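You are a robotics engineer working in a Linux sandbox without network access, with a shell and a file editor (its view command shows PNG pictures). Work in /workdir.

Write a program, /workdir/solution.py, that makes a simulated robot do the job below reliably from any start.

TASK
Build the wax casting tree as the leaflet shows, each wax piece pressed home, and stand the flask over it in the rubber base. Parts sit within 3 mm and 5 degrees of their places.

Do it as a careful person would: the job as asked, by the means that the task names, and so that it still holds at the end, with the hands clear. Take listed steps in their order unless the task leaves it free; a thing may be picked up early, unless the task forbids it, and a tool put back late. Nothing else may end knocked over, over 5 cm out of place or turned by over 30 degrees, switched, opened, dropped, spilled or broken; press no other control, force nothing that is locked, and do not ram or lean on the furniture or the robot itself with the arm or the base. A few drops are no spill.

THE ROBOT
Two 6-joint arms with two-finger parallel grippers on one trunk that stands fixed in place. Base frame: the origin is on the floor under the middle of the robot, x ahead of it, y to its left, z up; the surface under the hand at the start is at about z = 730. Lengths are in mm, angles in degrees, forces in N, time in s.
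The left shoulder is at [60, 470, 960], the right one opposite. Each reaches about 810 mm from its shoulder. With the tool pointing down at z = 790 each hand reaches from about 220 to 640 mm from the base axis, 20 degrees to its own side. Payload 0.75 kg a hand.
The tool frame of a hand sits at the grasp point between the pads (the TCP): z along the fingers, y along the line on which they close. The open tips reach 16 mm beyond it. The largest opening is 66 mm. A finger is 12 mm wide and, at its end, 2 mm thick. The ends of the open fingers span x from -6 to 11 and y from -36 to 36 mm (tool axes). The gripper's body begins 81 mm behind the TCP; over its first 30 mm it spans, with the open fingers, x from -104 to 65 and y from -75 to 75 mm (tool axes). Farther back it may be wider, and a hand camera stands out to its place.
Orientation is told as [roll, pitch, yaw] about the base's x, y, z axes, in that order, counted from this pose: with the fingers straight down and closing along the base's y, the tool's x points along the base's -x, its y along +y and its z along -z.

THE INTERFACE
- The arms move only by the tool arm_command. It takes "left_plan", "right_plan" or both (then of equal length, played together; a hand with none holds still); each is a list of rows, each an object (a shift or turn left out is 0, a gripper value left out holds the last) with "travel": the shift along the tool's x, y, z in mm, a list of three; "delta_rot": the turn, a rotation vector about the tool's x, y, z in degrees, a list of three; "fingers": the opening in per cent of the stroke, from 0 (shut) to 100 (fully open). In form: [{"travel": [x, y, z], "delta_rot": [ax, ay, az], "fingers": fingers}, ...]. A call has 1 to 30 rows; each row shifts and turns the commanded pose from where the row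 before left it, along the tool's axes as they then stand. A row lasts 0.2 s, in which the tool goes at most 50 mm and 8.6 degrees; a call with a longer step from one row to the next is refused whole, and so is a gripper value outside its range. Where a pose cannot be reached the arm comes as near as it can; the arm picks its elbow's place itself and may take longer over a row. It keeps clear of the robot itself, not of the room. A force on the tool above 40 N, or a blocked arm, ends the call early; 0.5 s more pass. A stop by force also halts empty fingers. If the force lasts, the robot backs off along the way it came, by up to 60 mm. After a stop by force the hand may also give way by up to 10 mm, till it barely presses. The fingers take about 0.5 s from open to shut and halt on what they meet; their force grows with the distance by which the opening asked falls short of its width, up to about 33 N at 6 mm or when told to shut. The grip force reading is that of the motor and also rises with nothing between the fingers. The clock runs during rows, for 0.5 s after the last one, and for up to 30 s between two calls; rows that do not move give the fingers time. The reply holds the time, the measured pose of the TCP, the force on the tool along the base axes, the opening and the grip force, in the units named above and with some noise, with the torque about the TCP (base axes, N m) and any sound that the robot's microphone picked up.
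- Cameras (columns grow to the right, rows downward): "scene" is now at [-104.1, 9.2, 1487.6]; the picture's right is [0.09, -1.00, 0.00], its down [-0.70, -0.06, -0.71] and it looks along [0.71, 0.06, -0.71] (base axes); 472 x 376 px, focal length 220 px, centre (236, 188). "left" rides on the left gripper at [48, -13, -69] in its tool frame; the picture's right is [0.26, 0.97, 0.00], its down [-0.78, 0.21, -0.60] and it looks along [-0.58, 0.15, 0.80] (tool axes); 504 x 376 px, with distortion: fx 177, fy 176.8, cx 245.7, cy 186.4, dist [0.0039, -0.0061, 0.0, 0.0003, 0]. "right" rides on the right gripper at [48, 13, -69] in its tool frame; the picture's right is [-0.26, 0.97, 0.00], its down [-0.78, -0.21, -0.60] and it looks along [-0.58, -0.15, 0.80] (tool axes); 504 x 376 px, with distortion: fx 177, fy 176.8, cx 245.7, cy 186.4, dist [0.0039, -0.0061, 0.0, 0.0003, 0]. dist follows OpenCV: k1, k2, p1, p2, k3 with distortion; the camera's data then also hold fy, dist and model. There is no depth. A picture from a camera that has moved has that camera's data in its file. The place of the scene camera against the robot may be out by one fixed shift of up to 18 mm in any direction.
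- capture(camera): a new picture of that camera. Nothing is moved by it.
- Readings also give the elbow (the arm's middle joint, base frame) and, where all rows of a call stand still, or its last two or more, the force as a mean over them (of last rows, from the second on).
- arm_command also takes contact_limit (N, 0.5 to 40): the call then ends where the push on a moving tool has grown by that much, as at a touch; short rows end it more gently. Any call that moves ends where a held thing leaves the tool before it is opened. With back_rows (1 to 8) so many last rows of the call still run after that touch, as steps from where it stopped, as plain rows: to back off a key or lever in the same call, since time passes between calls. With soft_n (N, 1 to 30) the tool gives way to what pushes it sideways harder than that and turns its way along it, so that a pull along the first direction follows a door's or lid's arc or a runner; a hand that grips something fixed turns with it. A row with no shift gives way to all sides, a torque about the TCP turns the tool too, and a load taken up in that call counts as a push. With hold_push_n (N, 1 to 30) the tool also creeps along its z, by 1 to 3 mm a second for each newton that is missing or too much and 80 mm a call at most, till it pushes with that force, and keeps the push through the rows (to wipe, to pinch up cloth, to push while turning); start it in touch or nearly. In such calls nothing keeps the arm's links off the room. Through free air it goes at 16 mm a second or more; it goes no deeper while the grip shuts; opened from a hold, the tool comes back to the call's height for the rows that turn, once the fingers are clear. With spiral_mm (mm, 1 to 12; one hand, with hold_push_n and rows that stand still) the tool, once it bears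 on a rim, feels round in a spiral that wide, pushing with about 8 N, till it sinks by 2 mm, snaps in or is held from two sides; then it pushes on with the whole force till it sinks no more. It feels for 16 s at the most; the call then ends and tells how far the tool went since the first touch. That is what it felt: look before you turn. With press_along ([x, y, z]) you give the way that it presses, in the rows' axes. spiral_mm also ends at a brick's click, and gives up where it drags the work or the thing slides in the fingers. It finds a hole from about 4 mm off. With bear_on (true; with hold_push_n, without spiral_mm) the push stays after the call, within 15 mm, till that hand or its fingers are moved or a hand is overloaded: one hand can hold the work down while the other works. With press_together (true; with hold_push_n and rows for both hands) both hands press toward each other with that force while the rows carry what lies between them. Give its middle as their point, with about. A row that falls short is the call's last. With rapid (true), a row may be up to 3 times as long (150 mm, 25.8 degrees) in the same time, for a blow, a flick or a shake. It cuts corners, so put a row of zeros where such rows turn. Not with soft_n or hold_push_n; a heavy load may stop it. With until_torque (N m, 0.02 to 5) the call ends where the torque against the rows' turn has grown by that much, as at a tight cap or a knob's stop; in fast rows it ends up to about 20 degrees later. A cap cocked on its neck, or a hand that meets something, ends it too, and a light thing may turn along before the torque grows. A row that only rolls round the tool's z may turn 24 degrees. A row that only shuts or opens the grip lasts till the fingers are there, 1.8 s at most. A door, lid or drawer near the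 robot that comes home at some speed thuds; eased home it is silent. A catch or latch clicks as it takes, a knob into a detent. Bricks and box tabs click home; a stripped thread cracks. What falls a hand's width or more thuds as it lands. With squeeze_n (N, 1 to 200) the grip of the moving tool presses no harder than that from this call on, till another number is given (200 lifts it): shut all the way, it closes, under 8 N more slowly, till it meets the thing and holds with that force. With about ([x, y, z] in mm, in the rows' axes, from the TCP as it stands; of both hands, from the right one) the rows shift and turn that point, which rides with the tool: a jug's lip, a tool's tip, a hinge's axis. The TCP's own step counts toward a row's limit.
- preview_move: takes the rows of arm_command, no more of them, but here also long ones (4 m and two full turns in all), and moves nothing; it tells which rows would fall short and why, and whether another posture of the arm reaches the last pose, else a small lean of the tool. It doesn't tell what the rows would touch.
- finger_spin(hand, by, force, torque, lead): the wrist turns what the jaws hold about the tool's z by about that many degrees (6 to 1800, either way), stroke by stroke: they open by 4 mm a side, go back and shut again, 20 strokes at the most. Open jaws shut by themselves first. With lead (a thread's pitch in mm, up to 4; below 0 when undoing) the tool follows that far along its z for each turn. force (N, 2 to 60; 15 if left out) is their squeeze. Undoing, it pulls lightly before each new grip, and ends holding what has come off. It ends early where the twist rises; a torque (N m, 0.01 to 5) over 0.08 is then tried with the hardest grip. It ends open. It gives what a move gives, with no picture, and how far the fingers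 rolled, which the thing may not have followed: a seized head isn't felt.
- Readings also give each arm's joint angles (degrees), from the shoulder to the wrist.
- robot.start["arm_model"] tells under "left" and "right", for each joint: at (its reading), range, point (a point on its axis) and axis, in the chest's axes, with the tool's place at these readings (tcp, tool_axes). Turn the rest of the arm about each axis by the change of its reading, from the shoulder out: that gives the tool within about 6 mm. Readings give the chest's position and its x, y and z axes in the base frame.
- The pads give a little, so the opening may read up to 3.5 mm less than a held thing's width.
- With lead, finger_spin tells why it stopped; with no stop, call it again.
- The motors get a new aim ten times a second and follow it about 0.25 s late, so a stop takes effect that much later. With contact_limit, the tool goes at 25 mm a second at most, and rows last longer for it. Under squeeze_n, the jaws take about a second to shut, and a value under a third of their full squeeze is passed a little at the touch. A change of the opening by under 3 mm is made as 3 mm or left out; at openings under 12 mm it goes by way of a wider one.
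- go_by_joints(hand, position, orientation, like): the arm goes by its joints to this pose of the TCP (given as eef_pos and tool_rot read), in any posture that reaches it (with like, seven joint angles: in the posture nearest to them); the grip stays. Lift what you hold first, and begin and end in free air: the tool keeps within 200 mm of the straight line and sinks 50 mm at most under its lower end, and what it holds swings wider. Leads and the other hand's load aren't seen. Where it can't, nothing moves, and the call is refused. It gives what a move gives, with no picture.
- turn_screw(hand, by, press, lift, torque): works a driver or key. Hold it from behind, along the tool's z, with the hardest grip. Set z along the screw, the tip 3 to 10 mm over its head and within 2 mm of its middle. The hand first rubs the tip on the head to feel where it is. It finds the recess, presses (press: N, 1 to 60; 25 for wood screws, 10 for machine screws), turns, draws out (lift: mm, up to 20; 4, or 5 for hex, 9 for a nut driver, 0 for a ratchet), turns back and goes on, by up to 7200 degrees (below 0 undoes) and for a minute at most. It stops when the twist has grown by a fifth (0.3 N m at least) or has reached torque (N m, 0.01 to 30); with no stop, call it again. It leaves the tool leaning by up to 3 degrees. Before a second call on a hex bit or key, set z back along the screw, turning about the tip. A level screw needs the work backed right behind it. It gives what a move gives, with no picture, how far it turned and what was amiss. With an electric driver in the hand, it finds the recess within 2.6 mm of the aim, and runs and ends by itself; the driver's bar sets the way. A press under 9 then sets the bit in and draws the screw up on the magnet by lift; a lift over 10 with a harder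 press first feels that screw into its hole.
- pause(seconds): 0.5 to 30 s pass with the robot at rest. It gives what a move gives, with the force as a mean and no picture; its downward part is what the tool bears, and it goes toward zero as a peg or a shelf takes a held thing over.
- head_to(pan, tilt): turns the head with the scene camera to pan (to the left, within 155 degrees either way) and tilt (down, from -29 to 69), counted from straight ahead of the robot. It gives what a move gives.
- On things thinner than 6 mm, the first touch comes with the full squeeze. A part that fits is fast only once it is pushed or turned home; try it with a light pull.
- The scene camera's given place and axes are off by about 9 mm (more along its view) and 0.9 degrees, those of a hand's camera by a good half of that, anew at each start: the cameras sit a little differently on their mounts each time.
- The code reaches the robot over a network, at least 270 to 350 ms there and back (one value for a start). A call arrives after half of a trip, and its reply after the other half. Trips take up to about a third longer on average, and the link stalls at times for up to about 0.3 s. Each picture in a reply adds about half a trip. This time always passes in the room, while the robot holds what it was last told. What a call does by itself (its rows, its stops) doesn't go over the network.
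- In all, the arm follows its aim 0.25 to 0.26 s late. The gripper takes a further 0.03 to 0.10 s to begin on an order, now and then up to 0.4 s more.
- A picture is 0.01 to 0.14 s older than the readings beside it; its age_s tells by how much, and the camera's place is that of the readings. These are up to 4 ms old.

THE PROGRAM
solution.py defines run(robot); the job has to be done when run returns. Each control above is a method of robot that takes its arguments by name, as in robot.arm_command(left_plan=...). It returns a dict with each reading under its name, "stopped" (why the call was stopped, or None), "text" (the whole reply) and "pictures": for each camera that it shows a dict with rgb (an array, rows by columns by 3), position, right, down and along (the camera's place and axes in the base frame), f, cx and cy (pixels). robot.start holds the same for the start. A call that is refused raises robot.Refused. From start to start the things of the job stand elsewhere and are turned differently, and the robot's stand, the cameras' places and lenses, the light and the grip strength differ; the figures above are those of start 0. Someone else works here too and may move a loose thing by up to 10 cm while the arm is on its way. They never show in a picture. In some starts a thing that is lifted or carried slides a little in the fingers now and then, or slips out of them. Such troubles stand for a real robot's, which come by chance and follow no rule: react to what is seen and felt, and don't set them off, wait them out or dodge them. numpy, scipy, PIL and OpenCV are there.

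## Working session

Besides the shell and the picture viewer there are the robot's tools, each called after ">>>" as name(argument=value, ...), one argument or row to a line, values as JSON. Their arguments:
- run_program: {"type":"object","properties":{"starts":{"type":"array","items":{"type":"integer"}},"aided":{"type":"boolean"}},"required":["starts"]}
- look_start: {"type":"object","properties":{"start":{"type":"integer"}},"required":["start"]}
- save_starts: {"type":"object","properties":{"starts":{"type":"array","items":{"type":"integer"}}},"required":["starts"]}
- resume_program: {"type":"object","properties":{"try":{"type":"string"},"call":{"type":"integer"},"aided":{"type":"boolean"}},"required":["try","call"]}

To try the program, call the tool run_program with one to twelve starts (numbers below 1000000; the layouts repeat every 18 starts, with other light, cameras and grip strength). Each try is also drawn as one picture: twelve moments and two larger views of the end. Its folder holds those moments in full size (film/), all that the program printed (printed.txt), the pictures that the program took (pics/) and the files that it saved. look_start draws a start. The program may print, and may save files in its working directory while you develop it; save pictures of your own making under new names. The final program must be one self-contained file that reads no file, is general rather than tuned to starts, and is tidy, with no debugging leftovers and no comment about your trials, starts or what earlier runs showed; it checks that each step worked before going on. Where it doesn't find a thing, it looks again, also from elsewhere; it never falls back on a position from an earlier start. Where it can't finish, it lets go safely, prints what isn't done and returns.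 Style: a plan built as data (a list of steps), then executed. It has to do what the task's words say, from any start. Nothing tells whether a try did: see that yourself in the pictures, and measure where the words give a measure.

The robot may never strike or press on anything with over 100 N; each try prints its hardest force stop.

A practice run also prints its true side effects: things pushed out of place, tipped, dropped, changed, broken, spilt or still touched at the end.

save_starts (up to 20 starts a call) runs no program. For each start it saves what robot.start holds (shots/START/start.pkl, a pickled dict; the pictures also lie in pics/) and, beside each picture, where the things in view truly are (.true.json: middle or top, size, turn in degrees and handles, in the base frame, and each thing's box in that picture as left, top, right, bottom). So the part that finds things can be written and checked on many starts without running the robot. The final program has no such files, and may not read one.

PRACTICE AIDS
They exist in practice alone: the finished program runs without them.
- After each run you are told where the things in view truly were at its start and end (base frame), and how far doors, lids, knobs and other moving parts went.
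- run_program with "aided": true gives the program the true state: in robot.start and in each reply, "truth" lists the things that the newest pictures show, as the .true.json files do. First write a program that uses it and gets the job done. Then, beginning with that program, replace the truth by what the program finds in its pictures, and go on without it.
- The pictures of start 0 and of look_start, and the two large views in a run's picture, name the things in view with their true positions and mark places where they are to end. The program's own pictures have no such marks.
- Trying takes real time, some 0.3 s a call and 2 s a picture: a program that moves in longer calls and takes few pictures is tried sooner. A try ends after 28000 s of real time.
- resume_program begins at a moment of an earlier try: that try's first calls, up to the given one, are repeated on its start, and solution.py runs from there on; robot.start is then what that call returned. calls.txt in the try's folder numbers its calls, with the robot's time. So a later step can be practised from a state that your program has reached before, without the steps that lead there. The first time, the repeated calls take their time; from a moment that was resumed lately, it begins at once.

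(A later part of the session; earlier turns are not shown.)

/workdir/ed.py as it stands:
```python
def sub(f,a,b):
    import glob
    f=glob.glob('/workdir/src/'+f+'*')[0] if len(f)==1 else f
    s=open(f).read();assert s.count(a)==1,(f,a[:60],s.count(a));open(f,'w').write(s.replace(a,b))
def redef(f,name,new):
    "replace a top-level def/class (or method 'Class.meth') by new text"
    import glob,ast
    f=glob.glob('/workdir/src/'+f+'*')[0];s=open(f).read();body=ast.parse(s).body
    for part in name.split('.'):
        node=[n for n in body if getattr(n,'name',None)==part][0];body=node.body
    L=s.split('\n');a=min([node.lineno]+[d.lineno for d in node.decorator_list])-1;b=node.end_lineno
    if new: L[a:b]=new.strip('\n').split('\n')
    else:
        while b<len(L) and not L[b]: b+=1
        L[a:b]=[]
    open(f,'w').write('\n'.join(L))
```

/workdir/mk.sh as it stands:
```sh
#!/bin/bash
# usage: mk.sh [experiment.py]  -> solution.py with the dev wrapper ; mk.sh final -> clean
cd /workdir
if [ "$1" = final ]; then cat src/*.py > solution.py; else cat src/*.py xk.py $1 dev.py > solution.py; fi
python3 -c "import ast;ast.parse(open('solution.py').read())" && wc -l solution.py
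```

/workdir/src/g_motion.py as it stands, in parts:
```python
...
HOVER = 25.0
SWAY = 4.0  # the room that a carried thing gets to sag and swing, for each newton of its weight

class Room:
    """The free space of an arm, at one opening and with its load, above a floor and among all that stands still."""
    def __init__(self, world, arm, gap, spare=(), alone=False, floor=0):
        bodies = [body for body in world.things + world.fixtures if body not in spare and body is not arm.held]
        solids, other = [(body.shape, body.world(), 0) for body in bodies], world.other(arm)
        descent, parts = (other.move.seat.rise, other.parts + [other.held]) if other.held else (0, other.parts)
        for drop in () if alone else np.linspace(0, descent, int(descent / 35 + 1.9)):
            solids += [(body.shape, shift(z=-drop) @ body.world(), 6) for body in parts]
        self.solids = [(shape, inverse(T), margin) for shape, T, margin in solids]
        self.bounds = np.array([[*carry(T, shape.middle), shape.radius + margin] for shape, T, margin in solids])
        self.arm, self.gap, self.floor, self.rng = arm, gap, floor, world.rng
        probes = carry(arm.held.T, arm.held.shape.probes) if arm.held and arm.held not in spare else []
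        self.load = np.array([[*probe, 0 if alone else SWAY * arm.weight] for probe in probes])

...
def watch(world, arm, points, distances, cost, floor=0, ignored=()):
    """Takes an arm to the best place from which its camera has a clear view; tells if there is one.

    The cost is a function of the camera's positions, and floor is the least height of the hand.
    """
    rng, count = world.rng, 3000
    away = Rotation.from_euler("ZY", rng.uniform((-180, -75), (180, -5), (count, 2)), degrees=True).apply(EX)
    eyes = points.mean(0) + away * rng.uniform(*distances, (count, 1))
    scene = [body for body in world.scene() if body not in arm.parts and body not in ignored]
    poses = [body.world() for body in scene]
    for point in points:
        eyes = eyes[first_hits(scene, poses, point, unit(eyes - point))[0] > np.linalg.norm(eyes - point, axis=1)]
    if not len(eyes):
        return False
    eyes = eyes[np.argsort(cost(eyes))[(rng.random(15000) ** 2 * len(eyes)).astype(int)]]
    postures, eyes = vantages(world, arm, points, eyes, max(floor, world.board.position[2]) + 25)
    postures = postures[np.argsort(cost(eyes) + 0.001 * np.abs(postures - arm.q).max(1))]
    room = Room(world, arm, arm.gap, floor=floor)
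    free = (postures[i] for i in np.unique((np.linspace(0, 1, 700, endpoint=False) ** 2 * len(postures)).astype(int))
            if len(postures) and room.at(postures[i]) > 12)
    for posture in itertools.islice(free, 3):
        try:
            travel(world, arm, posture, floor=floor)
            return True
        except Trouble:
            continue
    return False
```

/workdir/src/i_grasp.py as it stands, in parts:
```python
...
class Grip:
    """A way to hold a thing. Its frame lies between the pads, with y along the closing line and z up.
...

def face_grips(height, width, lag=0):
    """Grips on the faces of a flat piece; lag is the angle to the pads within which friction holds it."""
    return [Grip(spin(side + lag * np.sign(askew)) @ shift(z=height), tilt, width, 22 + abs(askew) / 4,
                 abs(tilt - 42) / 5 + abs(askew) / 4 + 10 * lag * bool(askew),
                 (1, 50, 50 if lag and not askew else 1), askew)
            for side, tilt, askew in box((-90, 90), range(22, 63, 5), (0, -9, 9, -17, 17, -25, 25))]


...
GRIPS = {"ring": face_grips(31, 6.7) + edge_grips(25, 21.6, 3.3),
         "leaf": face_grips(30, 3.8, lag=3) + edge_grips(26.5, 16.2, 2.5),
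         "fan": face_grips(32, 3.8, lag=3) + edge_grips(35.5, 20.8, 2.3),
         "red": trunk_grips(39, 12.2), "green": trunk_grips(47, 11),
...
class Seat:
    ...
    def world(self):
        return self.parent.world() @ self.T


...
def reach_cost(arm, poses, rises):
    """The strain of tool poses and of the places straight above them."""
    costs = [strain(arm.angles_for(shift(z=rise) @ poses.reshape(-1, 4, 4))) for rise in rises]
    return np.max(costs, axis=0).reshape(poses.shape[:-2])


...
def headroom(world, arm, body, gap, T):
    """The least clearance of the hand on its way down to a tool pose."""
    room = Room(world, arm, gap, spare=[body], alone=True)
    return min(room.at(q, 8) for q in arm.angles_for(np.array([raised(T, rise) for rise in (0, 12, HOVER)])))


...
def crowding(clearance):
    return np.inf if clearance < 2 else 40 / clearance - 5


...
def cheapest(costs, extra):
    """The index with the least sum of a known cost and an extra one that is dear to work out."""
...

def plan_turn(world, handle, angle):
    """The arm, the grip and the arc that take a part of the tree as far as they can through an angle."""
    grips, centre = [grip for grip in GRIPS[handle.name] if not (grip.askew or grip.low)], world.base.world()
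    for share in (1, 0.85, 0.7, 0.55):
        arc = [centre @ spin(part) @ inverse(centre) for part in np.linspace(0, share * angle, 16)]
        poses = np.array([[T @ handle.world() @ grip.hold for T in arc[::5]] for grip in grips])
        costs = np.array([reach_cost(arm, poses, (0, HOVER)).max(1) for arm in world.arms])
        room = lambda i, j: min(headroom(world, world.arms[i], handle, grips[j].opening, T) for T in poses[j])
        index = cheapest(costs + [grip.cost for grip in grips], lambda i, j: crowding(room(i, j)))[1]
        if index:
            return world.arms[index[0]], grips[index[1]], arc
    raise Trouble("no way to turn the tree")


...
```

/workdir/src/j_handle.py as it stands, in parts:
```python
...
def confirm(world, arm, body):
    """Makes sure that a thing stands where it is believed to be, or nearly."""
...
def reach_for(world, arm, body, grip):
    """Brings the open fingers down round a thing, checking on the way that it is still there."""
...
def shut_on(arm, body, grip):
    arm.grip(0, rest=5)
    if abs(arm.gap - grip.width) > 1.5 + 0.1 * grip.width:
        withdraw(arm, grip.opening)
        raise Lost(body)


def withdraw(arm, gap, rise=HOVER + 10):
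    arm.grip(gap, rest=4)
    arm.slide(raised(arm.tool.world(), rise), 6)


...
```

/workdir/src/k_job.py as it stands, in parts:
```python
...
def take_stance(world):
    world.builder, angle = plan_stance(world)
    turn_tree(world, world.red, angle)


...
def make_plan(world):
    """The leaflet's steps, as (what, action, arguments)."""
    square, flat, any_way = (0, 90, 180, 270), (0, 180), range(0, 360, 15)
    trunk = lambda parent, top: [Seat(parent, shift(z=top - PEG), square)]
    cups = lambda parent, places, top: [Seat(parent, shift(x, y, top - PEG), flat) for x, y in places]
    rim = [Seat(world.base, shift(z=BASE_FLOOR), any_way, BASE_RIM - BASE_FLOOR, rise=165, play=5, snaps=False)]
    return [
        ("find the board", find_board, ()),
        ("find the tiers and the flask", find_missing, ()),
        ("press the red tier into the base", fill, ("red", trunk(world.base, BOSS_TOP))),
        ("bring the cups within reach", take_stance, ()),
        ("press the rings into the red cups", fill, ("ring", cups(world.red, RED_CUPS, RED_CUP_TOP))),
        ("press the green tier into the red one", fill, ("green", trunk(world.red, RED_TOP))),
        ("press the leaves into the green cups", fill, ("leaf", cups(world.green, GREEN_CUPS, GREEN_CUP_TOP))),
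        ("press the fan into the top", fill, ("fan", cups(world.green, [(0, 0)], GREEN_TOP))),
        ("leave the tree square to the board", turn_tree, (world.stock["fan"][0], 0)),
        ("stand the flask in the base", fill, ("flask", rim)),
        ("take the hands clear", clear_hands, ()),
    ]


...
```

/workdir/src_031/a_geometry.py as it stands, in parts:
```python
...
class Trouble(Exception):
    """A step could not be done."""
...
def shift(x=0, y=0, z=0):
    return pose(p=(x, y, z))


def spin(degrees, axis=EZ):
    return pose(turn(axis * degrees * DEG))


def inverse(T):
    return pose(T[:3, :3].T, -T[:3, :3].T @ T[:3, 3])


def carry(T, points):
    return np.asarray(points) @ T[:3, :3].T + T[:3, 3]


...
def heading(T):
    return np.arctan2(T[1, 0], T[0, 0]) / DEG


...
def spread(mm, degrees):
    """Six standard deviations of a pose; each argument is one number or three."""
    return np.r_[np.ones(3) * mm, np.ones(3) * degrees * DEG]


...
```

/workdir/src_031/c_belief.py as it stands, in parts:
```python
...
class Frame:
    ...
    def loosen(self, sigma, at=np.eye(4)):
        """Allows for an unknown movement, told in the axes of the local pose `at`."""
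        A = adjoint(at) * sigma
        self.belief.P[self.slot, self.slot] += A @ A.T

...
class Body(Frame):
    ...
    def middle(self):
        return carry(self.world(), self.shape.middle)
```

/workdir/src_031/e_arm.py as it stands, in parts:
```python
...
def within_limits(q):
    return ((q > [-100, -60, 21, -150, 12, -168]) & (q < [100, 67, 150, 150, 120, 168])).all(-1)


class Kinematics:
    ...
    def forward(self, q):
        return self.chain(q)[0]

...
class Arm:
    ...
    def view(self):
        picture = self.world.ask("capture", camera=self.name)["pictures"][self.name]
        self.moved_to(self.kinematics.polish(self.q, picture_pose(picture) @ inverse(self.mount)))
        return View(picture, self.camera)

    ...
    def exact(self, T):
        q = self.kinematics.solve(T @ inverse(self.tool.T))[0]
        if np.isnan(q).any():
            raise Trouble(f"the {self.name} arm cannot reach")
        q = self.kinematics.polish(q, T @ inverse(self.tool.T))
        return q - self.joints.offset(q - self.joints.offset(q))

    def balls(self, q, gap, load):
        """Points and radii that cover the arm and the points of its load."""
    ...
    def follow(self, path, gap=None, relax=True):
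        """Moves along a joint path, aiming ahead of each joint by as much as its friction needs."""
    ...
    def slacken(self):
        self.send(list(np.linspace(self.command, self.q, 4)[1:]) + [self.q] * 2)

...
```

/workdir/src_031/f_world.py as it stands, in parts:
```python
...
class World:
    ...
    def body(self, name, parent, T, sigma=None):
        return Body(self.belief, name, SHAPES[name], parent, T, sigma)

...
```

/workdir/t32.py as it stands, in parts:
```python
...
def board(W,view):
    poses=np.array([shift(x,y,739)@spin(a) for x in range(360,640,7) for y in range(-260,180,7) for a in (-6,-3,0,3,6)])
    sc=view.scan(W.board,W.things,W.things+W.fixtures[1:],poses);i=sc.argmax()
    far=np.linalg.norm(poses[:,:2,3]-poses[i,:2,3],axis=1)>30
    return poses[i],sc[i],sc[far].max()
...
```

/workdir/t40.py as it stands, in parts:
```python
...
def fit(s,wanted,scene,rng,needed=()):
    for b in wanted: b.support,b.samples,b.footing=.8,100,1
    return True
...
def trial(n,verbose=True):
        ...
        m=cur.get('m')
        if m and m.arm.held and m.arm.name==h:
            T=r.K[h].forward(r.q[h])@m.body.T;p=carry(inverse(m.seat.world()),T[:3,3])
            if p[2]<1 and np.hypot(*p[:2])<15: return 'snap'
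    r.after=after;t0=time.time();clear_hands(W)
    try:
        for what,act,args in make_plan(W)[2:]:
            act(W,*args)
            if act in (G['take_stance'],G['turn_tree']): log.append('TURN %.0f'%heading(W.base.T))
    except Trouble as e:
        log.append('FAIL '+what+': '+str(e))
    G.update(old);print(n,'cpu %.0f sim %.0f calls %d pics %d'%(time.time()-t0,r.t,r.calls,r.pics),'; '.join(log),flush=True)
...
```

```bash
cd /workdir && export OMP_NUM_THREADS=1 OPENBLAS_NUM_THREADS=1 && cat > p.py <<'E'
from ed import *
redef('i','face_grips','''def face_grips(height, width, stiff=False):
    """Grips on the faces of a flat piece; a stiff one does not quite line up with the pads."""
    return [Grip(spin(side) @ shift(z=height), tilt, width, 22 + abs(askew) / 4,
                 abs(tilt - 42) / 5 + abs(askew) / 4 + 30 * bool(stiff and askew),
                 (1, 50, 50 if stiff and not askew else 1), askew)
            for side, tilt, askew in box((-90, 90), range(22, 63, 5), (0, -9, 9, -17, 17, -25, 25))]
''')
sub('i','face_grips(30, 3.8, lag=3)','face_grips(30, 3.8, stiff=True)')
sub('i','face_grips(32, 3.8, lag=3)','face_grips(32, 3.8, stiff=True)')
sub('g','''SWAY = 4.0''','''STRAY = 100.0  # how far someone else may move a loose thing
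SWAY = 4.0''')
sub('g','''        self.arm, self.gap, self.floor, self.rng = arm, gap, floor, world.rng
''','''        loose = [body for body in bodies if body.name in LOOSE and not body.placed]
        self.loose = np.reshape([[*body.middle[:2], carry(body.world(), body.shape.corners)[:, 2].max(),
                                  body.shape.half[0]] for body in loose], (-1, 4))
        self.arm, self.gap, self.floor, self.rng = arm, gap, floor, world.rng
''')
redef('g','Room.route','''    def leeway(self, q, stray=STRAY):
        """The arm's clearance in a posture, wherever the loose things may have strayed to."""
        points, radii = self.arm.balls(q, self.gap, self.load)
        aside = cdist(self.loose[:, :2], points[:, :2]) - self.loose[:, 3:] - stray
        return (np.maximum(aside, points[:, 2] - self.loose[:, 2:3]) - radii).min(initial=STRAY)

    def route(self, start, goal, patience):
        """The corners of a free joint path, or None.

        Two trees grow from its ends: first upwards, to pass high over the loose things, then by chance.
        """
        place = lambda q: self.arm.kinematics.forward(q)[:2, 3]
        ends = [(q, self.at(q) - 0.5, place(q), self.leeway(q) - 5) for q in (start, goal)]

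        def clear(q, need):
            return self.at(q) > min(need, *(room + need / 12 * np.abs(q - end).max() for end, room, _, _ in ends))

        def aloft(q):
            return self.leeway(q) > min(20, *(room + max(np.hypot(*place(q) - xy) - 25, 0) for _, _, xy, room in ends))

        def free(a, b):
            return all(aloft(q) and clear(q, 14) if attempt < 24 else clear(q, 8)
                       for q in self.rng.permutation(np.linspace(a, b, int(np.abs(b - a).max() / 1.2) + 2)))

        trees = [[start]], [[goal]]
        for attempt in range(patience if ends[1][1] > -1 else 0):
            mine, theirs = trees[attempt % 2], trees[1 - attempt % 2]
            if attempt:
                path = mine[-1] if attempt < 24 else mine[self.rng.integers(len(mine))]
                step = np.array([0, -3.0, 0, 0, 0, 0]) + self.rng.normal(size=6) * (attempt >= 24) * [3, 3, 4, 5, 5, 5]
                q = path[-1] + step * (1 if attempt < 24 else self.rng.uniform(0.4, 3))
                if not (within_limits(q) and free(path[-1], q)):
                    continue
                mine.append(path + [q])
            rest = theirs[-1] if attempt < 24 else min(theirs, key=lambda way: way[-1][1] + self.rng.normal(0, 8))
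            if free(mine[-1][-1], rest[-1]):
                corners = (mine[-1] + rest[::-1])[::-1 if attempt % 2 else 1]
                for i in range(len(corners) - 2, 0, -1):
                    if free(corners[i - 1], corners[i + 1]):
                        del corners[i]
                return corners
        return None
''')
sub('g','''    free = (postures[i] for i in np.unique((np.linspace(0, 1, 700, endpoint=False) ** 2 * len(postures)).astype(int))
            if len(postures) and room.at(postures[i]) > 12)
''','''    ranks = np.unique((np.linspace(0, 1, 700, endpoint=False) ** 2 * len(postures)).astype(int))[:len(postures)]
    free = (posture for stray, tried in ((STRAY / 2, ranks[:len(ranks) // 2]), (0, ranks))
            for posture in postures[tried] if room.leeway(posture, stray) > 0 and room.at(posture) > 12)
''')
redef('i','plan_turn','''def arc(world, angle, count):
    """The movements that carry a pose round the base's axis, in so many steps up to an angle."""
    centre = world.base.world()
    return np.array([centre @ spin(part) @ inverse(centre) for part in np.linspace(0, angle, count + 1)])


def plan_turn(world, handle, angle):
    """The arm and the grip that take a part of the tree farthest through an angle, and the angle that is left."""
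    grips = [grip for grip in GRIPS[handle.name] if not (grip.askew or grip.low)]
    for share in (1, 0.85, 0.7, 0.55):
        poses = np.array([arc(world, share * angle + 4 * np.sign(angle), 3) @ handle.world() @ grip.hold
                          for grip in grips])
        costs = np.array([reach_cost(arm, poses, (0, HOVER)).max(1) for arm in world.arms])
        room = lambda i, j: min(headroom(world, world.arms[i], handle, grips[j].opening, T) for T in poses[j])
        index = cheapest(costs + [grip.cost for grip in grips], lambda i, j: crowding(room(i, j)))[1]
        if index:
            return world.arms[index[0]], grips[index[1]], (1 - share) * angle
    raise Trouble("no way to turn the tree")
''')
redef('j','turn_tree','''def swing(world, arm, angle):
    """Takes a hand that grips the tree round the base's axis, and looks how far the tree has followed."""
    base, start = world.base, arm.tool.world()
    arm.follow([arm.exact(T @ start) for T in arc(world, angle, 3 + int(abs(angle) / 2))[1:]], relax=False)
    base.T = base.T @ spin(0.8 * heading(arm.tool.world() @ inverse(start)))
    base.loosen(spread((0.5, 0.5, 0), (0, 0, 4)))
    world.board.loosen(spread((1, 1, 0), (0, 0, 0.3)))
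    world.fit(arm.view(), arm)


def turn_tree(world, handle, angle, tolerance):
    """Turns the tree with its base, by its topmost part, until it stands at an angle to the board."""
    missing = lambda: angle - heading(inverse(world.board.world()) @ world.red.world())
    for _ in range(4):
        if abs(missing()) < tolerance:
            return
        arm, grip, rest = plan_turn(world, handle, missing())
        reach_for(world, arm, handle, grip)
        shut_on(arm, handle, grip)
        with contextlib.suppress(Trouble):
            for _ in range(3):
                if abs(missing() - rest) > tolerance / 2:
                    swing(world, arm, missing() - rest)
        arm.slacken()
        withdraw(arm, grip.opening)
        world.base.loosen(spread((0.3, 0.3, 0), (0, 0, 1.5)))
        confirm(world, arm, world.base)
    if abs(missing()) > 2 * tolerance:
        raise Trouble("the tree does not turn")
''')
sub('k','turn_tree(world, world.red, angle)','turn_tree(world, world.red, angle, 5)')
sub('k','(world.stock["fan"][0], 0))','(world.stock["fan"][0], 0, 2.5))')
E
python3 p.py && cat >> t40.py <<'E'
E
cat > t41b.py <<'E'
from t40 import *
import t40
R=Room.route;stat=[]
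def route(s,a,b,p):
    n=[0];c=R(s,a,b,p)
    if c:
        path=np.vstack([np.linspace(x,y,12) for x,y in zip(c,c[1:])]);rnd=any(abs(np.delete(x-y,1)).max()>1e-6 for x,y in list(zip(c,c[1:]))[:1]+list(zip(c,c[1:]))[-1:]) and len(c)>2
        stat.append((len(c),sum(abs(np.delete(x-y,1)).max()>1e-6 for x,y in zip(c,c[1:])),p))
    else: stat.append((0,0,p))
    return c
Room.route=route
for n in sys.argv[1:]:
    stat.clear();trial(int(n));print('   routes',len(stat),'none',sum(s[0]==0 for s in stat),'straight',sum(s[0]==2 for s in stat),'random',sum(s[1]>1 for s in stat))
E
(python3 t41b.py 6 0 13 > o1.txt 2>&1 & python3 t41b.py 7 4 15 > o2.txt 2>&1; wait; cat o1.txt o2.txt)
```

```text
6 cpu 36 sim 909 calls 259 pics 151 Rred t45 s60 b28 o156; TURN 27; Lring t47 s59 b30 o131; Lring t42 s58 b36 o137; Lring t42 s52 b29 o110; Lring t42 s50 b29 o134; Lgreen t35 s53 b39 o185; Lleaf t42 s53 b37 o111; Lleaf t47 s55 b35 o116; Lleaf t42 s49 b37 o133; Lleaf t42 s45 b32 o111; Lfan t42 EDGE s35 b32 RELAY o140; Lfan t42 s49 b38 o164; TURN 1; Rflask t48 s48 b28 o241
   routes 51 none 3 straight 23 random 3
0 cpu 39 sim 763 calls 219 pics 120 Lred t35 s43 b42 o243; TURN 0; Lring t42 s45 b42 o167; Lring t42 s46 b46 o190; Lring t42 s39 b40 o138; Lring t42 s40 b43 o149; Lgreen t35 s39 b47 o183; Lleaf t42 s36 b44 o153; Lleaf t42 s41 b48 o156; Lleaf t42 s38 b49 o145; Lleaf t42 s33 b44 o137; Lfan t37 s36 b49 o148; TURN 0; Rflask t40 s45 b38 o245
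   routes 44 none 2 straight 23 random 3
13 cpu 33 sim 856 calls 244 pics 138 Rred t35 s53 b55 o180; TURN 0; Lring t42 s44 b36 o136; Lring t42 s44 b40 o197; Lring t42 s38 b33 o117; Lring t42 s38 b37 o137; Rgreen t35 s49 b59 o177; Lleaf t42 s35 b38 o136; Lleaf t42 s40 b42 o166; Lleaf t42 s36 b42 o145; Lleaf t42 s32 b38 o130; Lfan t37 s35 b44 o167; TURN 0; Rflask t20 s40 b60 o231
   routes 50 none 5 straight 20 random 6
7 cpu 43 sim 927 calls 259 pics 151 Rred t35 s55 b32 o161; TURN 27; Lring t57 s65 b24 o145; Lring t52 s63 b28 o144; Lring t47 s58 b26 o120; Lring t42 s56 b32 o166; Rgreen t35 s52 b40 o162; Lleaf t52 s57 b28 o122; Lleaf t57 s60 b27 o107; Lleaf t47 s54 b34 o138; Lleaf t42 s53 b36 o119; Lfan t42 EDGE s39 b37 RELAY o286; Lfan t47 s55 b36 o152; TURN 1; Rflask t40 s45 b33 o238
   routes 57 none 6 straight 20 random 0
4 cpu 36 sim 940 calls 256 pics 131 Rred t35 s43 b50 o220; TURN 0; Rring t22 s44 b55 o246; Rring t42 s46 b55 o207; Rring t42 s38 b49 o233; Rring t42 s41 b53 o290; Rgreen t35 s43 b67 o204; Rleaf t42 s41 b57 o178; Rleaf t42 s35 b53 o168; Rleaf t52 s35 b58 o157; Lleaf t42 s40 b35 RELAY o145; Rleaf t42 s39 b59 o183; Rfan t47 k-25 s36 b58 o194; TURN 0; Rflask t20 s31 b66 o283
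   routes 63 none 10 straight 20 random 1
15 cpu 41 sim 1020 calls 275 pics 144 Rred t35 s43 b55 o196; TURN 0; Rring t27 s40 b47 o199; Rring t42 s42 b48 o199; Rring t52 s37 b47 o202; Rring t47 s37 b48 o218; Rgreen t35 s39 b60 o224; Rleaf t42 s36 b50 o183; Rleaf t42 s31 b46 o158; Rleaf t52 s31 b51 o166; Lleaf t42 s35 b30 RELAY o134; Rleaf t42 s34 b51 o180; Lfan t42 s35 b30 RELAY o156; Rfan t37 s31 b50 o167; TURN 0; Rflask t20 s32 b52 o240
   routes 68 none 11 straight 13 random 3
```

```bash
cd /workdir && ./mk.sh xt.py
```

```text
2236 solution.py
```

>>> run_program(
  starts=[43,42,54,45,47,49],
  aided=true,
)

```text
start 43: the program ran to its end; ended at 1326 s after 569 calls; force stops 0; side effects: none; picture: runs/034_start43/film.png
truly, at the start (base frame, mm): steel casting flask middle [567.0, -290.0, 809.0], turned -180.0 degrees; red wax tier middle [396.0, -246.0, 762.0], turned -170.0 degrees; green wax tier middle [408.0, -15.0, 766.0], turned -52.0 degrees; beeswax ring middle [460.0, 260.0, 762.0], turned -90.0 degrees; beeswax ring middle [460.0, 210.0, 762.0], turned -90.0 degrees; beeswax ring middle [460.0, 160.0, 762.0], turned -90.0 degrees; beeswax ring middle [460.0, 110.0, 762.0], turned -90.0 degrees; beeswax leaf middle [550.0, 260.0, 765.0], turned -90.0 degrees; beeswax leaf middle [550.0, 210.0, 765.0], turned -90.0 degrees; beeswax leaf middle [550.0, 160.0, 765.0], turned -90.0 degrees; beeswax fan middle [640.0, 160.0, 764.0], turned -90.0 degrees; rubber sprue base middle [570.0, -30.0, 750.0], turned -90.0 degrees; casting kit board middle [550.0, -30.0, 741.0], turned -90.0 degrees; striped cloth middle [565.0, 463.0, 757.0], its own corners [[664.0, 511.0, 748.0], [696.0, 466.0, 744.0], [475.0, 345.0,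 730.0], [469.0, 514.0, 730.0]], 29% lying open
truly, at the end (base frame, mm): steel casting flask middle [570.0, -31.0, 817.0], turned -134.0 degrees; red wax tier middle [571.0, -30.0, 774.0], turned -90.0 degrees; green wax tier middle [571.0, -30.0, 814.0], turned -180.0 degrees; beeswax ring middle [571.0, -57.0, 790.0], turned -89.0 degrees; beeswax ring middle [598.0, -29.0, 790.0], turned -89.0 degrees; beeswax ring middle [571.0, -3.0, 790.0], turned -89.0 degrees; beeswax leaf middle [553.0, -47.0, 840.0], turned -91.0 degrees; beeswax leaf middle [589.0, -47.0, 840.0], turned -89.0 degrees; beeswax leaf middle [588.0, -12.0, 840.0], turned -91.0 degrees; beeswax leaf middle [553.0, -12.0, 840.0], turned -90.0 degrees; striped cloth middle [565.0, 463.0, 757.0], its own corners [[664.0, 511.0, 748.0], [696.0, 466.0, 744.0], [475.0, 345.0, 730.0], [469.0, 514.0, 730.0]], 29% lying open; cloth box middle [500.0, 815.0, 755.0], turned -90.0 degrees
Done: find the board.
Done: find the tiers and the flask.
  ! call 59 None ['heard: snap']
Done: press the red tier into the base.
Done: bring the cups within reach.
  ! call 109 None ['heard: snap']
  ! call 142 None ['heard: snap']
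  ! call 174 None ['heard: snap']
  ! call 203 None ['heard: snap']
Done: press the rings into the red cups.
  ! call 243 None ['heard: snap']
Done: press the green tier into the red one.
  ! call 277 None ['heard: snap']
  ! call 309 None ['heard: snap']
  ! call 341 None ['heard: snap']
  ! call 370 None ['heard: snap']
Done: press the leaves into the green cups.
Trying again: the fan does not go in.
  ! call 494 None ['heard: snap']
Trying again: the fan is not in its seat.
Done: press the fan into the top.
Done: leave the tree square to the board.
Done: stand the flask in the base.
Done: take the hands clear.

start 42: the program ran to its end; ended at 1229 s after 566 calls; force stops 0; side effects: none; picture: runs/034_start42/film.png
truly, at the start (base frame, mm): steel casting flask middle [609.0, -260.0, 809.0], turned -171.0 degrees; red wax tier middle [601.0, -111.0, 762.0], turned 17.0 degrees; green wax tier middle [442.0, 68.0, 766.0], turned 78.0 degrees; beeswax ring middle [460.0, 310.0, 762.0], turned -90.0 degrees; beeswax ring middle [460.0, 260.0, 762.0], turned -90.0 degrees; beeswax ring middle [460.0, 210.0, 762.0], turned -90.0 degrees; beeswax ring middle [460.0, 160.0, 762.0], turned -90.0 degrees; beeswax leaf middle [550.0, 310.0, 765.0], turned -90.0 degrees; beeswax leaf middle [550.0, 260.0, 765.0], turned -90.0 degrees; beeswax leaf middle [550.0, 210.0, 765.0], turned -90.0 degrees; beeswax fan middle [640.0, 210.0, 764.0], turned -90.0 degrees; rubber sprue base middle [570.0, 20.0, 750.0], turned -90.0 degrees; casting kit board middle [550.0, 20.0, 741.0], turned -90.0 degrees; striped cloth middle [565.0, 513.0, 757.0], its own corners [[664.0, 561.0, 748.0], [696.0, 516.0, 744.0], [475.0, 395.0, 730.0], [469.0, 564.0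, 730.0]], 29% lying open
truly, at the end (base frame, mm): steel casting flask middle [572.0, 20.0, 817.0], turned -165.0 degrees; red wax tier middle [571.0, 20.0, 774.0], turned 90.0 degrees; green wax tier middle [571.0, 20.0, 814.0], turned 91.0 degrees; beeswax ring middle [544.0, 20.0, 790.0], turned -89.0 degrees; beeswax ring middle [571.0, 47.0, 790.0], turned -92.0 degrees; beeswax leaf middle [554.0, 2.0, 840.0], turned -91.0 degrees; beeswax leaf middle [589.0, 3.0, 840.0], turned -91.0 degrees; beeswax leaf middle [553.0, 38.0, 840.0], turned -92.0 degrees; beeswax fan middle [571.0, 20.0, 852.0], turned -90.0 degrees; striped cloth middle [565.0, 513.0, 757.0], its own corners [[664.0, 561.0, 748.0], [696.0, 516.0, 744.0], [475.0, 395.0, 730.0], [469.0, 564.0, 730.0]], 29% lying open
Done: find the board.
Done: find the tiers and the flask.
  ! call 84 None ['heard: snap']
Done: press the red tier into the base.
Done: bring the cups within reach.
  ! call 138 None ['heard: snap']
  ! call 172 None ['heard: snap']
  ! call 208 None ['heard: snap']
  ! call 234 None ['heard: snap']
Done: press the rings into the red cups.
  ! call 269 None ['heard: snap']
Done: press the green tier into the red one.
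  ! call 301 None ['heard: snap']
  ! call 330 None ['heard: snap']
  ! call 363 None ['heard: snap']
  ! call 405 None ['heard: snap']
Done: press the leaves into the green cups.
  ! call 465 None ['heard: snap']
Done: press the fan into the top.
Done: leave the tree square to the board.
Done: stand the flask in the base.
Done: take the hands clear.

start 54: the program ran to its end; ended at 1104 s after 483 calls; force stops 0; side effects: none; picture: runs/034_start54/film.png
truly, at the start (base frame, mm): steel casting flask middle [488.0, -87.0, 809.0], turned 91.0 degrees; red wax tier middle [367.0, 65.0, 762.0], turned -173.0 degrees; green wax tier middle [566.0, 19.0, 766.0], turned 56.0 degrees; beeswax ring middle [360.0, 360.0, 762.0], turned -90.0 degrees; beeswax ring middle [360.0, 310.0, 762.0], turned -90.0 degrees; beeswax ring middle [360.0, 260.0, 762.0], turned -90.0 degrees; beeswax ring middle [360.0, 210.0, 762.0], turned -90.0 degrees; beeswax leaf middle [450.0, 360.0, 765.0], turned -90.0 degrees; beeswax leaf middle [450.0, 310.0, 765.0], turned -90.0 degrees; beeswax leaf middle [450.0, 260.0, 765.0], turned -90.0 degrees; beeswax leaf middle [450.0, 210.0, 765.0], turned -90.0 degrees; rubber sprue base middle [470.0, 70.0, 750.0], turned -90.0 degrees; casting kit board middle [450.0, 70.0, 741.0], turned -90.0 degrees; striped cloth middle [465.0, 563.0, 757.0], its own corners [[564.0, 611.0, 748.0], [596.0, 566.0, 744.0], [375.0, 445.0, 730.0], [369.0, 614.0, 730.0]], 29% lying open; casting tree leaflet middle [724.0, 59.0, 863.0], turned -91.0 degrees
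truly, at the end (base frame, mm): steel casting flask middle [471.0, 69.0, 817.0], turned 43.0 degrees; red wax tier middle [471.0, 71.0, 774.0], turned 179.0 degrees; green wax tier middle [471.0, 71.0, 814.0], turned -1.0 degrees; beeswax ring middle [470.0, 44.0, 790.0], turned -92.0 degrees; beeswax ring middle [444.0, 71.0, 790.0], turned -87.0 degrees; beeswax leaf middle [453.0, 53.0, 840.0], turned -92.0 degrees; beeswax leaf middle [453.0, 89.0, 840.0], turned -91.0 degrees; striped cloth middle [465.0, 563.0, 757.0], its own corners [[564.0, 611.0, 748.0], [596.0, 566.0, 744.0], [375.0, 445.0, 730.0], [369.0, 614.0, 730.0]], 29% lying open
Done: find the board.
Done: find the tiers and the flask.
  ! call 63 None ['heard: snap']
Done: press the red tier into the base.
Done: bring the cups within reach.
  ! call 107 None ['heard: snap']
  ! call 155 None ['heard: snap']
  ! call 183 None ['heard: snap']
  ! call 214 None ['heard: snap']
Done: press the rings into the red cups.
  ! call 257 None ['heard: snap']
Done: press the green tier into the red one.
  ! call 285 None ['heard: snap']
  ! call 315 None ['heard: snap']
  ! call 346 None ['heard: snap']
  ! call 377 None ['heard: snap']
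Done: press the leaves into the green cups.
  ! call 409 None ['heard: snap']
Done: press the fan into the top.
Done: leave the tree square to the board.
Done: stand the flask in the base.
Done: take the hands clear.

start 45: the program ran to its end; ended at 1414 s after 403 calls; force stops 0; side effects: none; picture: runs/034_start45/film.png
truly, at the start (base frame, mm): steel casting flask middle [465.0, -319.0, 809.0], turned 60.0 degrees; red wax tier middle [309.0, -353.0, 762.0], turned -53.0 degrees; green wax tier middle [314.0, -108.0, 766.0], turned 178.0 degrees; beeswax ring middle [360.0, 210.0, 762.0], turned -90.0 degrees; beeswax ring middle [360.0, 160.0, 762.0], turned -90.0 degrees; beeswax ring middle [360.0, 110.0, 762.0], turned -90.0 degrees; beeswax ring middle [360.0, 60.0, 762.0], turned -90.0 degrees; beeswax leaf middle [450.0, 210.0, 765.0], turned -90.0 degrees; beeswax leaf middle [450.0, 160.0, 765.0], turned -90.0 degrees; beeswax leaf middle [450.0, 110.0, 765.0], turned -90.0 degrees; beeswax leaf middle [450.0, 60.0, 765.0], turned -90.0 degrees; beeswax fan middle [540.0, 110.0, 764.0], turned -90.0 degrees; rubber sprue base middle [470.0, -80.0, 750.0], turned -90.0 degrees; casting kit board middle [450.0, -80.0, 741.0], turned -90.0 degrees; striped cloth middle [465.0, 413.0, 757.0], its own corners [[564.0, 461.0, 748.0], [596.0, 416.0, 744.0], [375.0, 295.0, 730.0], [369.0, 464.0, 730.0]], 29% lying open; casting tree leaflet middle [722.0, -88.0, 863.0], turned -90.0 degrees
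truly, at the end (base frame, mm): steel casting flask middle [465.0, -319.0, 809.0], turned 60.0 degrees; red wax tier middle [309.0, -353.0, 762.0], turned -53.0 degrees; green wax tier middle [314.0, -108.0, 766.0], turned 178.0 degrees; beeswax leaf middle [450.0, 160.0, 765.0], turned -90.0 degrees; beeswax leaf middle [450.0, 110.0, 765.0], turned -90.0 degrees; beeswax leaf middle [450.0, 60.0, 765.0], turned -90.0 degrees; beeswax fan middle [540.0, 110.0, 764.0], turned -90.0 degrees; striped cloth middle [465.0, 413.0, 757.0], its own corners [[564.0, 461.0, 748.0], [596.0, 416.0, 744.0], [375.0, 295.0, 730.0], [369.0, 464.0, 730.0]], 29% lying open; cloth box middle [400.0, 765.0, 755.0], turned -90.0 degrees; cedar lid middle [647.0, 765.0, 748.0], turned -90.0 degrees
Done: find the board.
Done: find the tiers and the flask.
Trying again: the red is not where it was.
Trying again: the red cannot be taken to its place.
Trying again: the red is not where it was.
Trying again: the red is not where it was.
Trying again: the red is nowhere to be seen.
Trying again: the red is not where it was.
Trying again: the red is nowhere to be seen.
Giving up: the red is nowhere to be seen. Not done: press the red tier into the base; bring the cups within reach; press the rings into the red cups; press the green tier into the red one; press the leaves into the green cups; press the fan into the top; leave the tree square to the board; stand the flask in the base; take the hands clear.

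start 47: the program ran to its end; ended at 1384 s after 595 calls; force stops 0; side effects: none; picture: runs/034_start47/film.png
truly, at the start (base frame, mm): steel casting flask middle [362.0, -111.0, 809.0], turned 10.0 degrees; red wax tier middle [474.0, -420.0, 762.0], turned 52.0 degrees; green wax tier middle [581.0, -365.0, 766.0], turned -1.0 degrees; beeswax ring middle [410.0, 160.0, 762.0], turned -90.0 degrees; beeswax ring middle [410.0, 110.0, 762.0], turned -90.0 degrees; beeswax ring middle [410.0, 60.0, 762.0], turned -90.0 degrees; beeswax ring middle [410.0, 10.0, 762.0], turned -90.0 degrees; beeswax leaf middle [500.0, 160.0, 765.0], turned -90.0 degrees; beeswax leaf middle [500.0, 110.0, 765.0], turned -90.0 degrees; beeswax leaf middle [500.0, 60.0, 765.0], turned -90.0 degrees; beeswax fan middle [590.0, 60.0, 764.0], turned -90.0 degrees; casting kit board middle [500.0, -130.0, 741.0], turned -90.0 degrees; striped cloth middle [515.0, 363.0, 757.0], its own corners [[614.0, 411.0, 748.0], [646.0, 366.0, 744.0], [425.0, 245.0, 730.0], [419.0, 414.0, 730.0]], 29% lying open; rubber sprue base middle [520.0, -130.0, 750.0], turned -90.0 degrees
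truly, at the end (base frame, mm): steel casting flask middle [518.0, -130.0, 817.0], turned 13.0 degrees; red wax tier middle [519.0, -130.0, 774.0], turned 89.0 degrees; green wax tier middle [519.0, -130.0, 814.0], turned -90.0 degrees; beeswax ring middle [518.0, -157.0, 790.0], turned -91.0 degrees; beeswax ring middle [492.0, -129.0, 790.0], turned -90.0 degrees; beeswax ring middle [546.0, -130.0, 790.0], turned -89.0 degrees; beeswax ring middle [519.0, -103.0, 790.0], turned -90.0 degrees; beeswax leaf middle [536.0, -148.0, 840.0], turned -89.0 degrees; beeswax leaf middle [501.0, -147.0, 840.0], turned -91.0 degrees; beeswax leaf middle [501.0, -112.0, 840.0], turned -89.0 degrees; beeswax fan middle [519.0, -130.0, 852.0], turned -89.0 degrees; striped cloth middle [515.0, 363.0, 757.0], its own corners [[614.0, 411.0, 748.0], [646.0, 366.0, 744.0], [425.0, 245.0, 730.0], [419.0, 414.0, 730.0]], 29% lying open; cloth box middle [450.0, 715.0, 755.0], turned -90.0 degrees; rubber sprue base middle [519.0, -130.0, 750.0], turned -91.0 degrees; cedar lid middle [697.0, 715.0, 748.0], turned -90.0 degrees; casting kit board middle [500.0, -130.0, 741.0], turned -90.0 degrees
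Done: find the board.
Done: find the tiers and the flask.
  ! call 57 None ['heard: snap']
Done: press the red tier into the base.
Done: bring the cups within reach.
  ! call 121 None ['heard: snap']
  ! call 150 None ['heard: snap']
  ! call 183 None ['heard: snap']
  ! call 226 None ['heard: snap']
Done: press the rings into the red cups.
  ! call 261 None ['heard: snap']
Done: press the green tier into the red one.
  ! call 295 None ['heard: snap']
  ! call 332 None ['heard: snap']
  ! call 396 None ['heard: snap']
  ! call 460 None ['heard: snap']
Done: press the leaves into the green cups.
  ! call 526 None ['heard: snap']
Done: press the fan into the top.
Done: leave the tree square to the board.
Done: stand the flask in the base.
Done: take the hands clear.

start 49: the program ran to its end; ended at 1063 s after 437 calls; force stops 0; side effects: none; picture: runs/034_start49/film.png
truly, at the start (base frame, mm): steel casting flask middle [451.0, -113.0, 809.0], turned 161.0 degrees; red wax tier middle [300.0, -257.0, 760.0], turned 146.0 degrees; green wax tier middle [460.0, -288.0, 766.0], turned 161.0 degrees; beeswax ring middle [310.0, 310.0, 762.0], turned -90.0 degrees; beeswax ring middle [310.0, 260.0, 762.0], turned -90.0 degrees; beeswax ring middle [310.0, 210.0, 762.0], turned -90.0 degrees; beeswax ring middle [310.0, 160.0, 762.0], turned -90.0 degrees; beeswax leaf middle [400.0, 310.0, 765.0], turned -90.0 degrees; beeswax leaf middle [400.0, 260.0, 765.0], turned -90.0 degrees; beeswax leaf middle [400.0, 210.0, 765.0], turned -90.0 degrees; beeswax leaf middle [400.0, 160.0, 765.0], turned -90.0 degrees; beeswax fan middle [490.0, 210.0, 764.0], turned -90.0 degrees; rubber sprue base middle [420.0, 20.0, 750.0], turned -90.0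 degrees; casting kit board middle [400.0, 20.0, 741.0], turned -90.0 degrees; striped cloth middle [415.0, 513.0, 757.0], its own corners [[514.0, 561.0, 748.0], [546.0, 516.0, 744.0], [325.0, 395.0, 730.0], [319.0, 564.0, 730.0]], 29% lying open; casting tree leaflet middle [677.0, 16.0, 863.0], turned -89.0 degrees
truly, at the end (base frame, mm): steel casting flask middle [420.0, 19.0, 817.0], turned 90.0 degrees; red wax tier middle [420.0, 20.0, 774.0], turned -90.0 degrees; green wax tier middle [420.0, 20.0, 814.0], turned -180.0 degrees; beeswax ring middle [420.0, -7.0, 790.0], turned -89.0 degrees; beeswax ring middle [393.0, 20.0, 790.0], turned -89.0 degrees; beeswax ring middle [419.0, 47.0, 790.0], turned -89.0 degrees; beeswax leaf middle [402.0, 2.0, 840.0], turned -90.0 degrees; beeswax leaf middle [437.0, 38.0, 840.0], turned -90.0 degrees; beeswax leaf middle [402.0, 38.0, 840.0], turned -88.0 degrees; beeswax fan middle [420.0, 20.0, 852.0], turned -90.0 degrees; striped cloth middle [415.0, 513.0, 757.0], its own corners [[514.0, 561.0, 748.0], [546.0, 516.0, 744.0], [325.0, 395.0, 730.0], [319.0, 564.0, 730.0]], 29% lying open
Done: find the board.
Done: find the tiers and the flask.
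  ! call 61 None ['heard: snap']
Done: press the red tier into the base.
Done: bring the cups within reach.
  ! call 101 None ['heard: snap']
  ! call 132 None ['heard: snap']
  ! call 167 None ['heard: snap']
  ! call 196 None ['heard: snap']
Done: press the rings into the red cups.
  ! call 234 None ['heard: snap']
Done: press the green tier into the red one.
  ! call 266 None ['heard: snap']
  ! call 296 None ['heard: snap']
  ! call 329 None ['heard: snap']
  ! call 355 None ['heard: snap']
Done: press the leaves into the green cups.
  ! call 381 None ['heard: snap']
Done: press the fan into the top.
Done: leave the tree square to the board.
Done: stand the flask in the base.
Done: take the hands clear.
```

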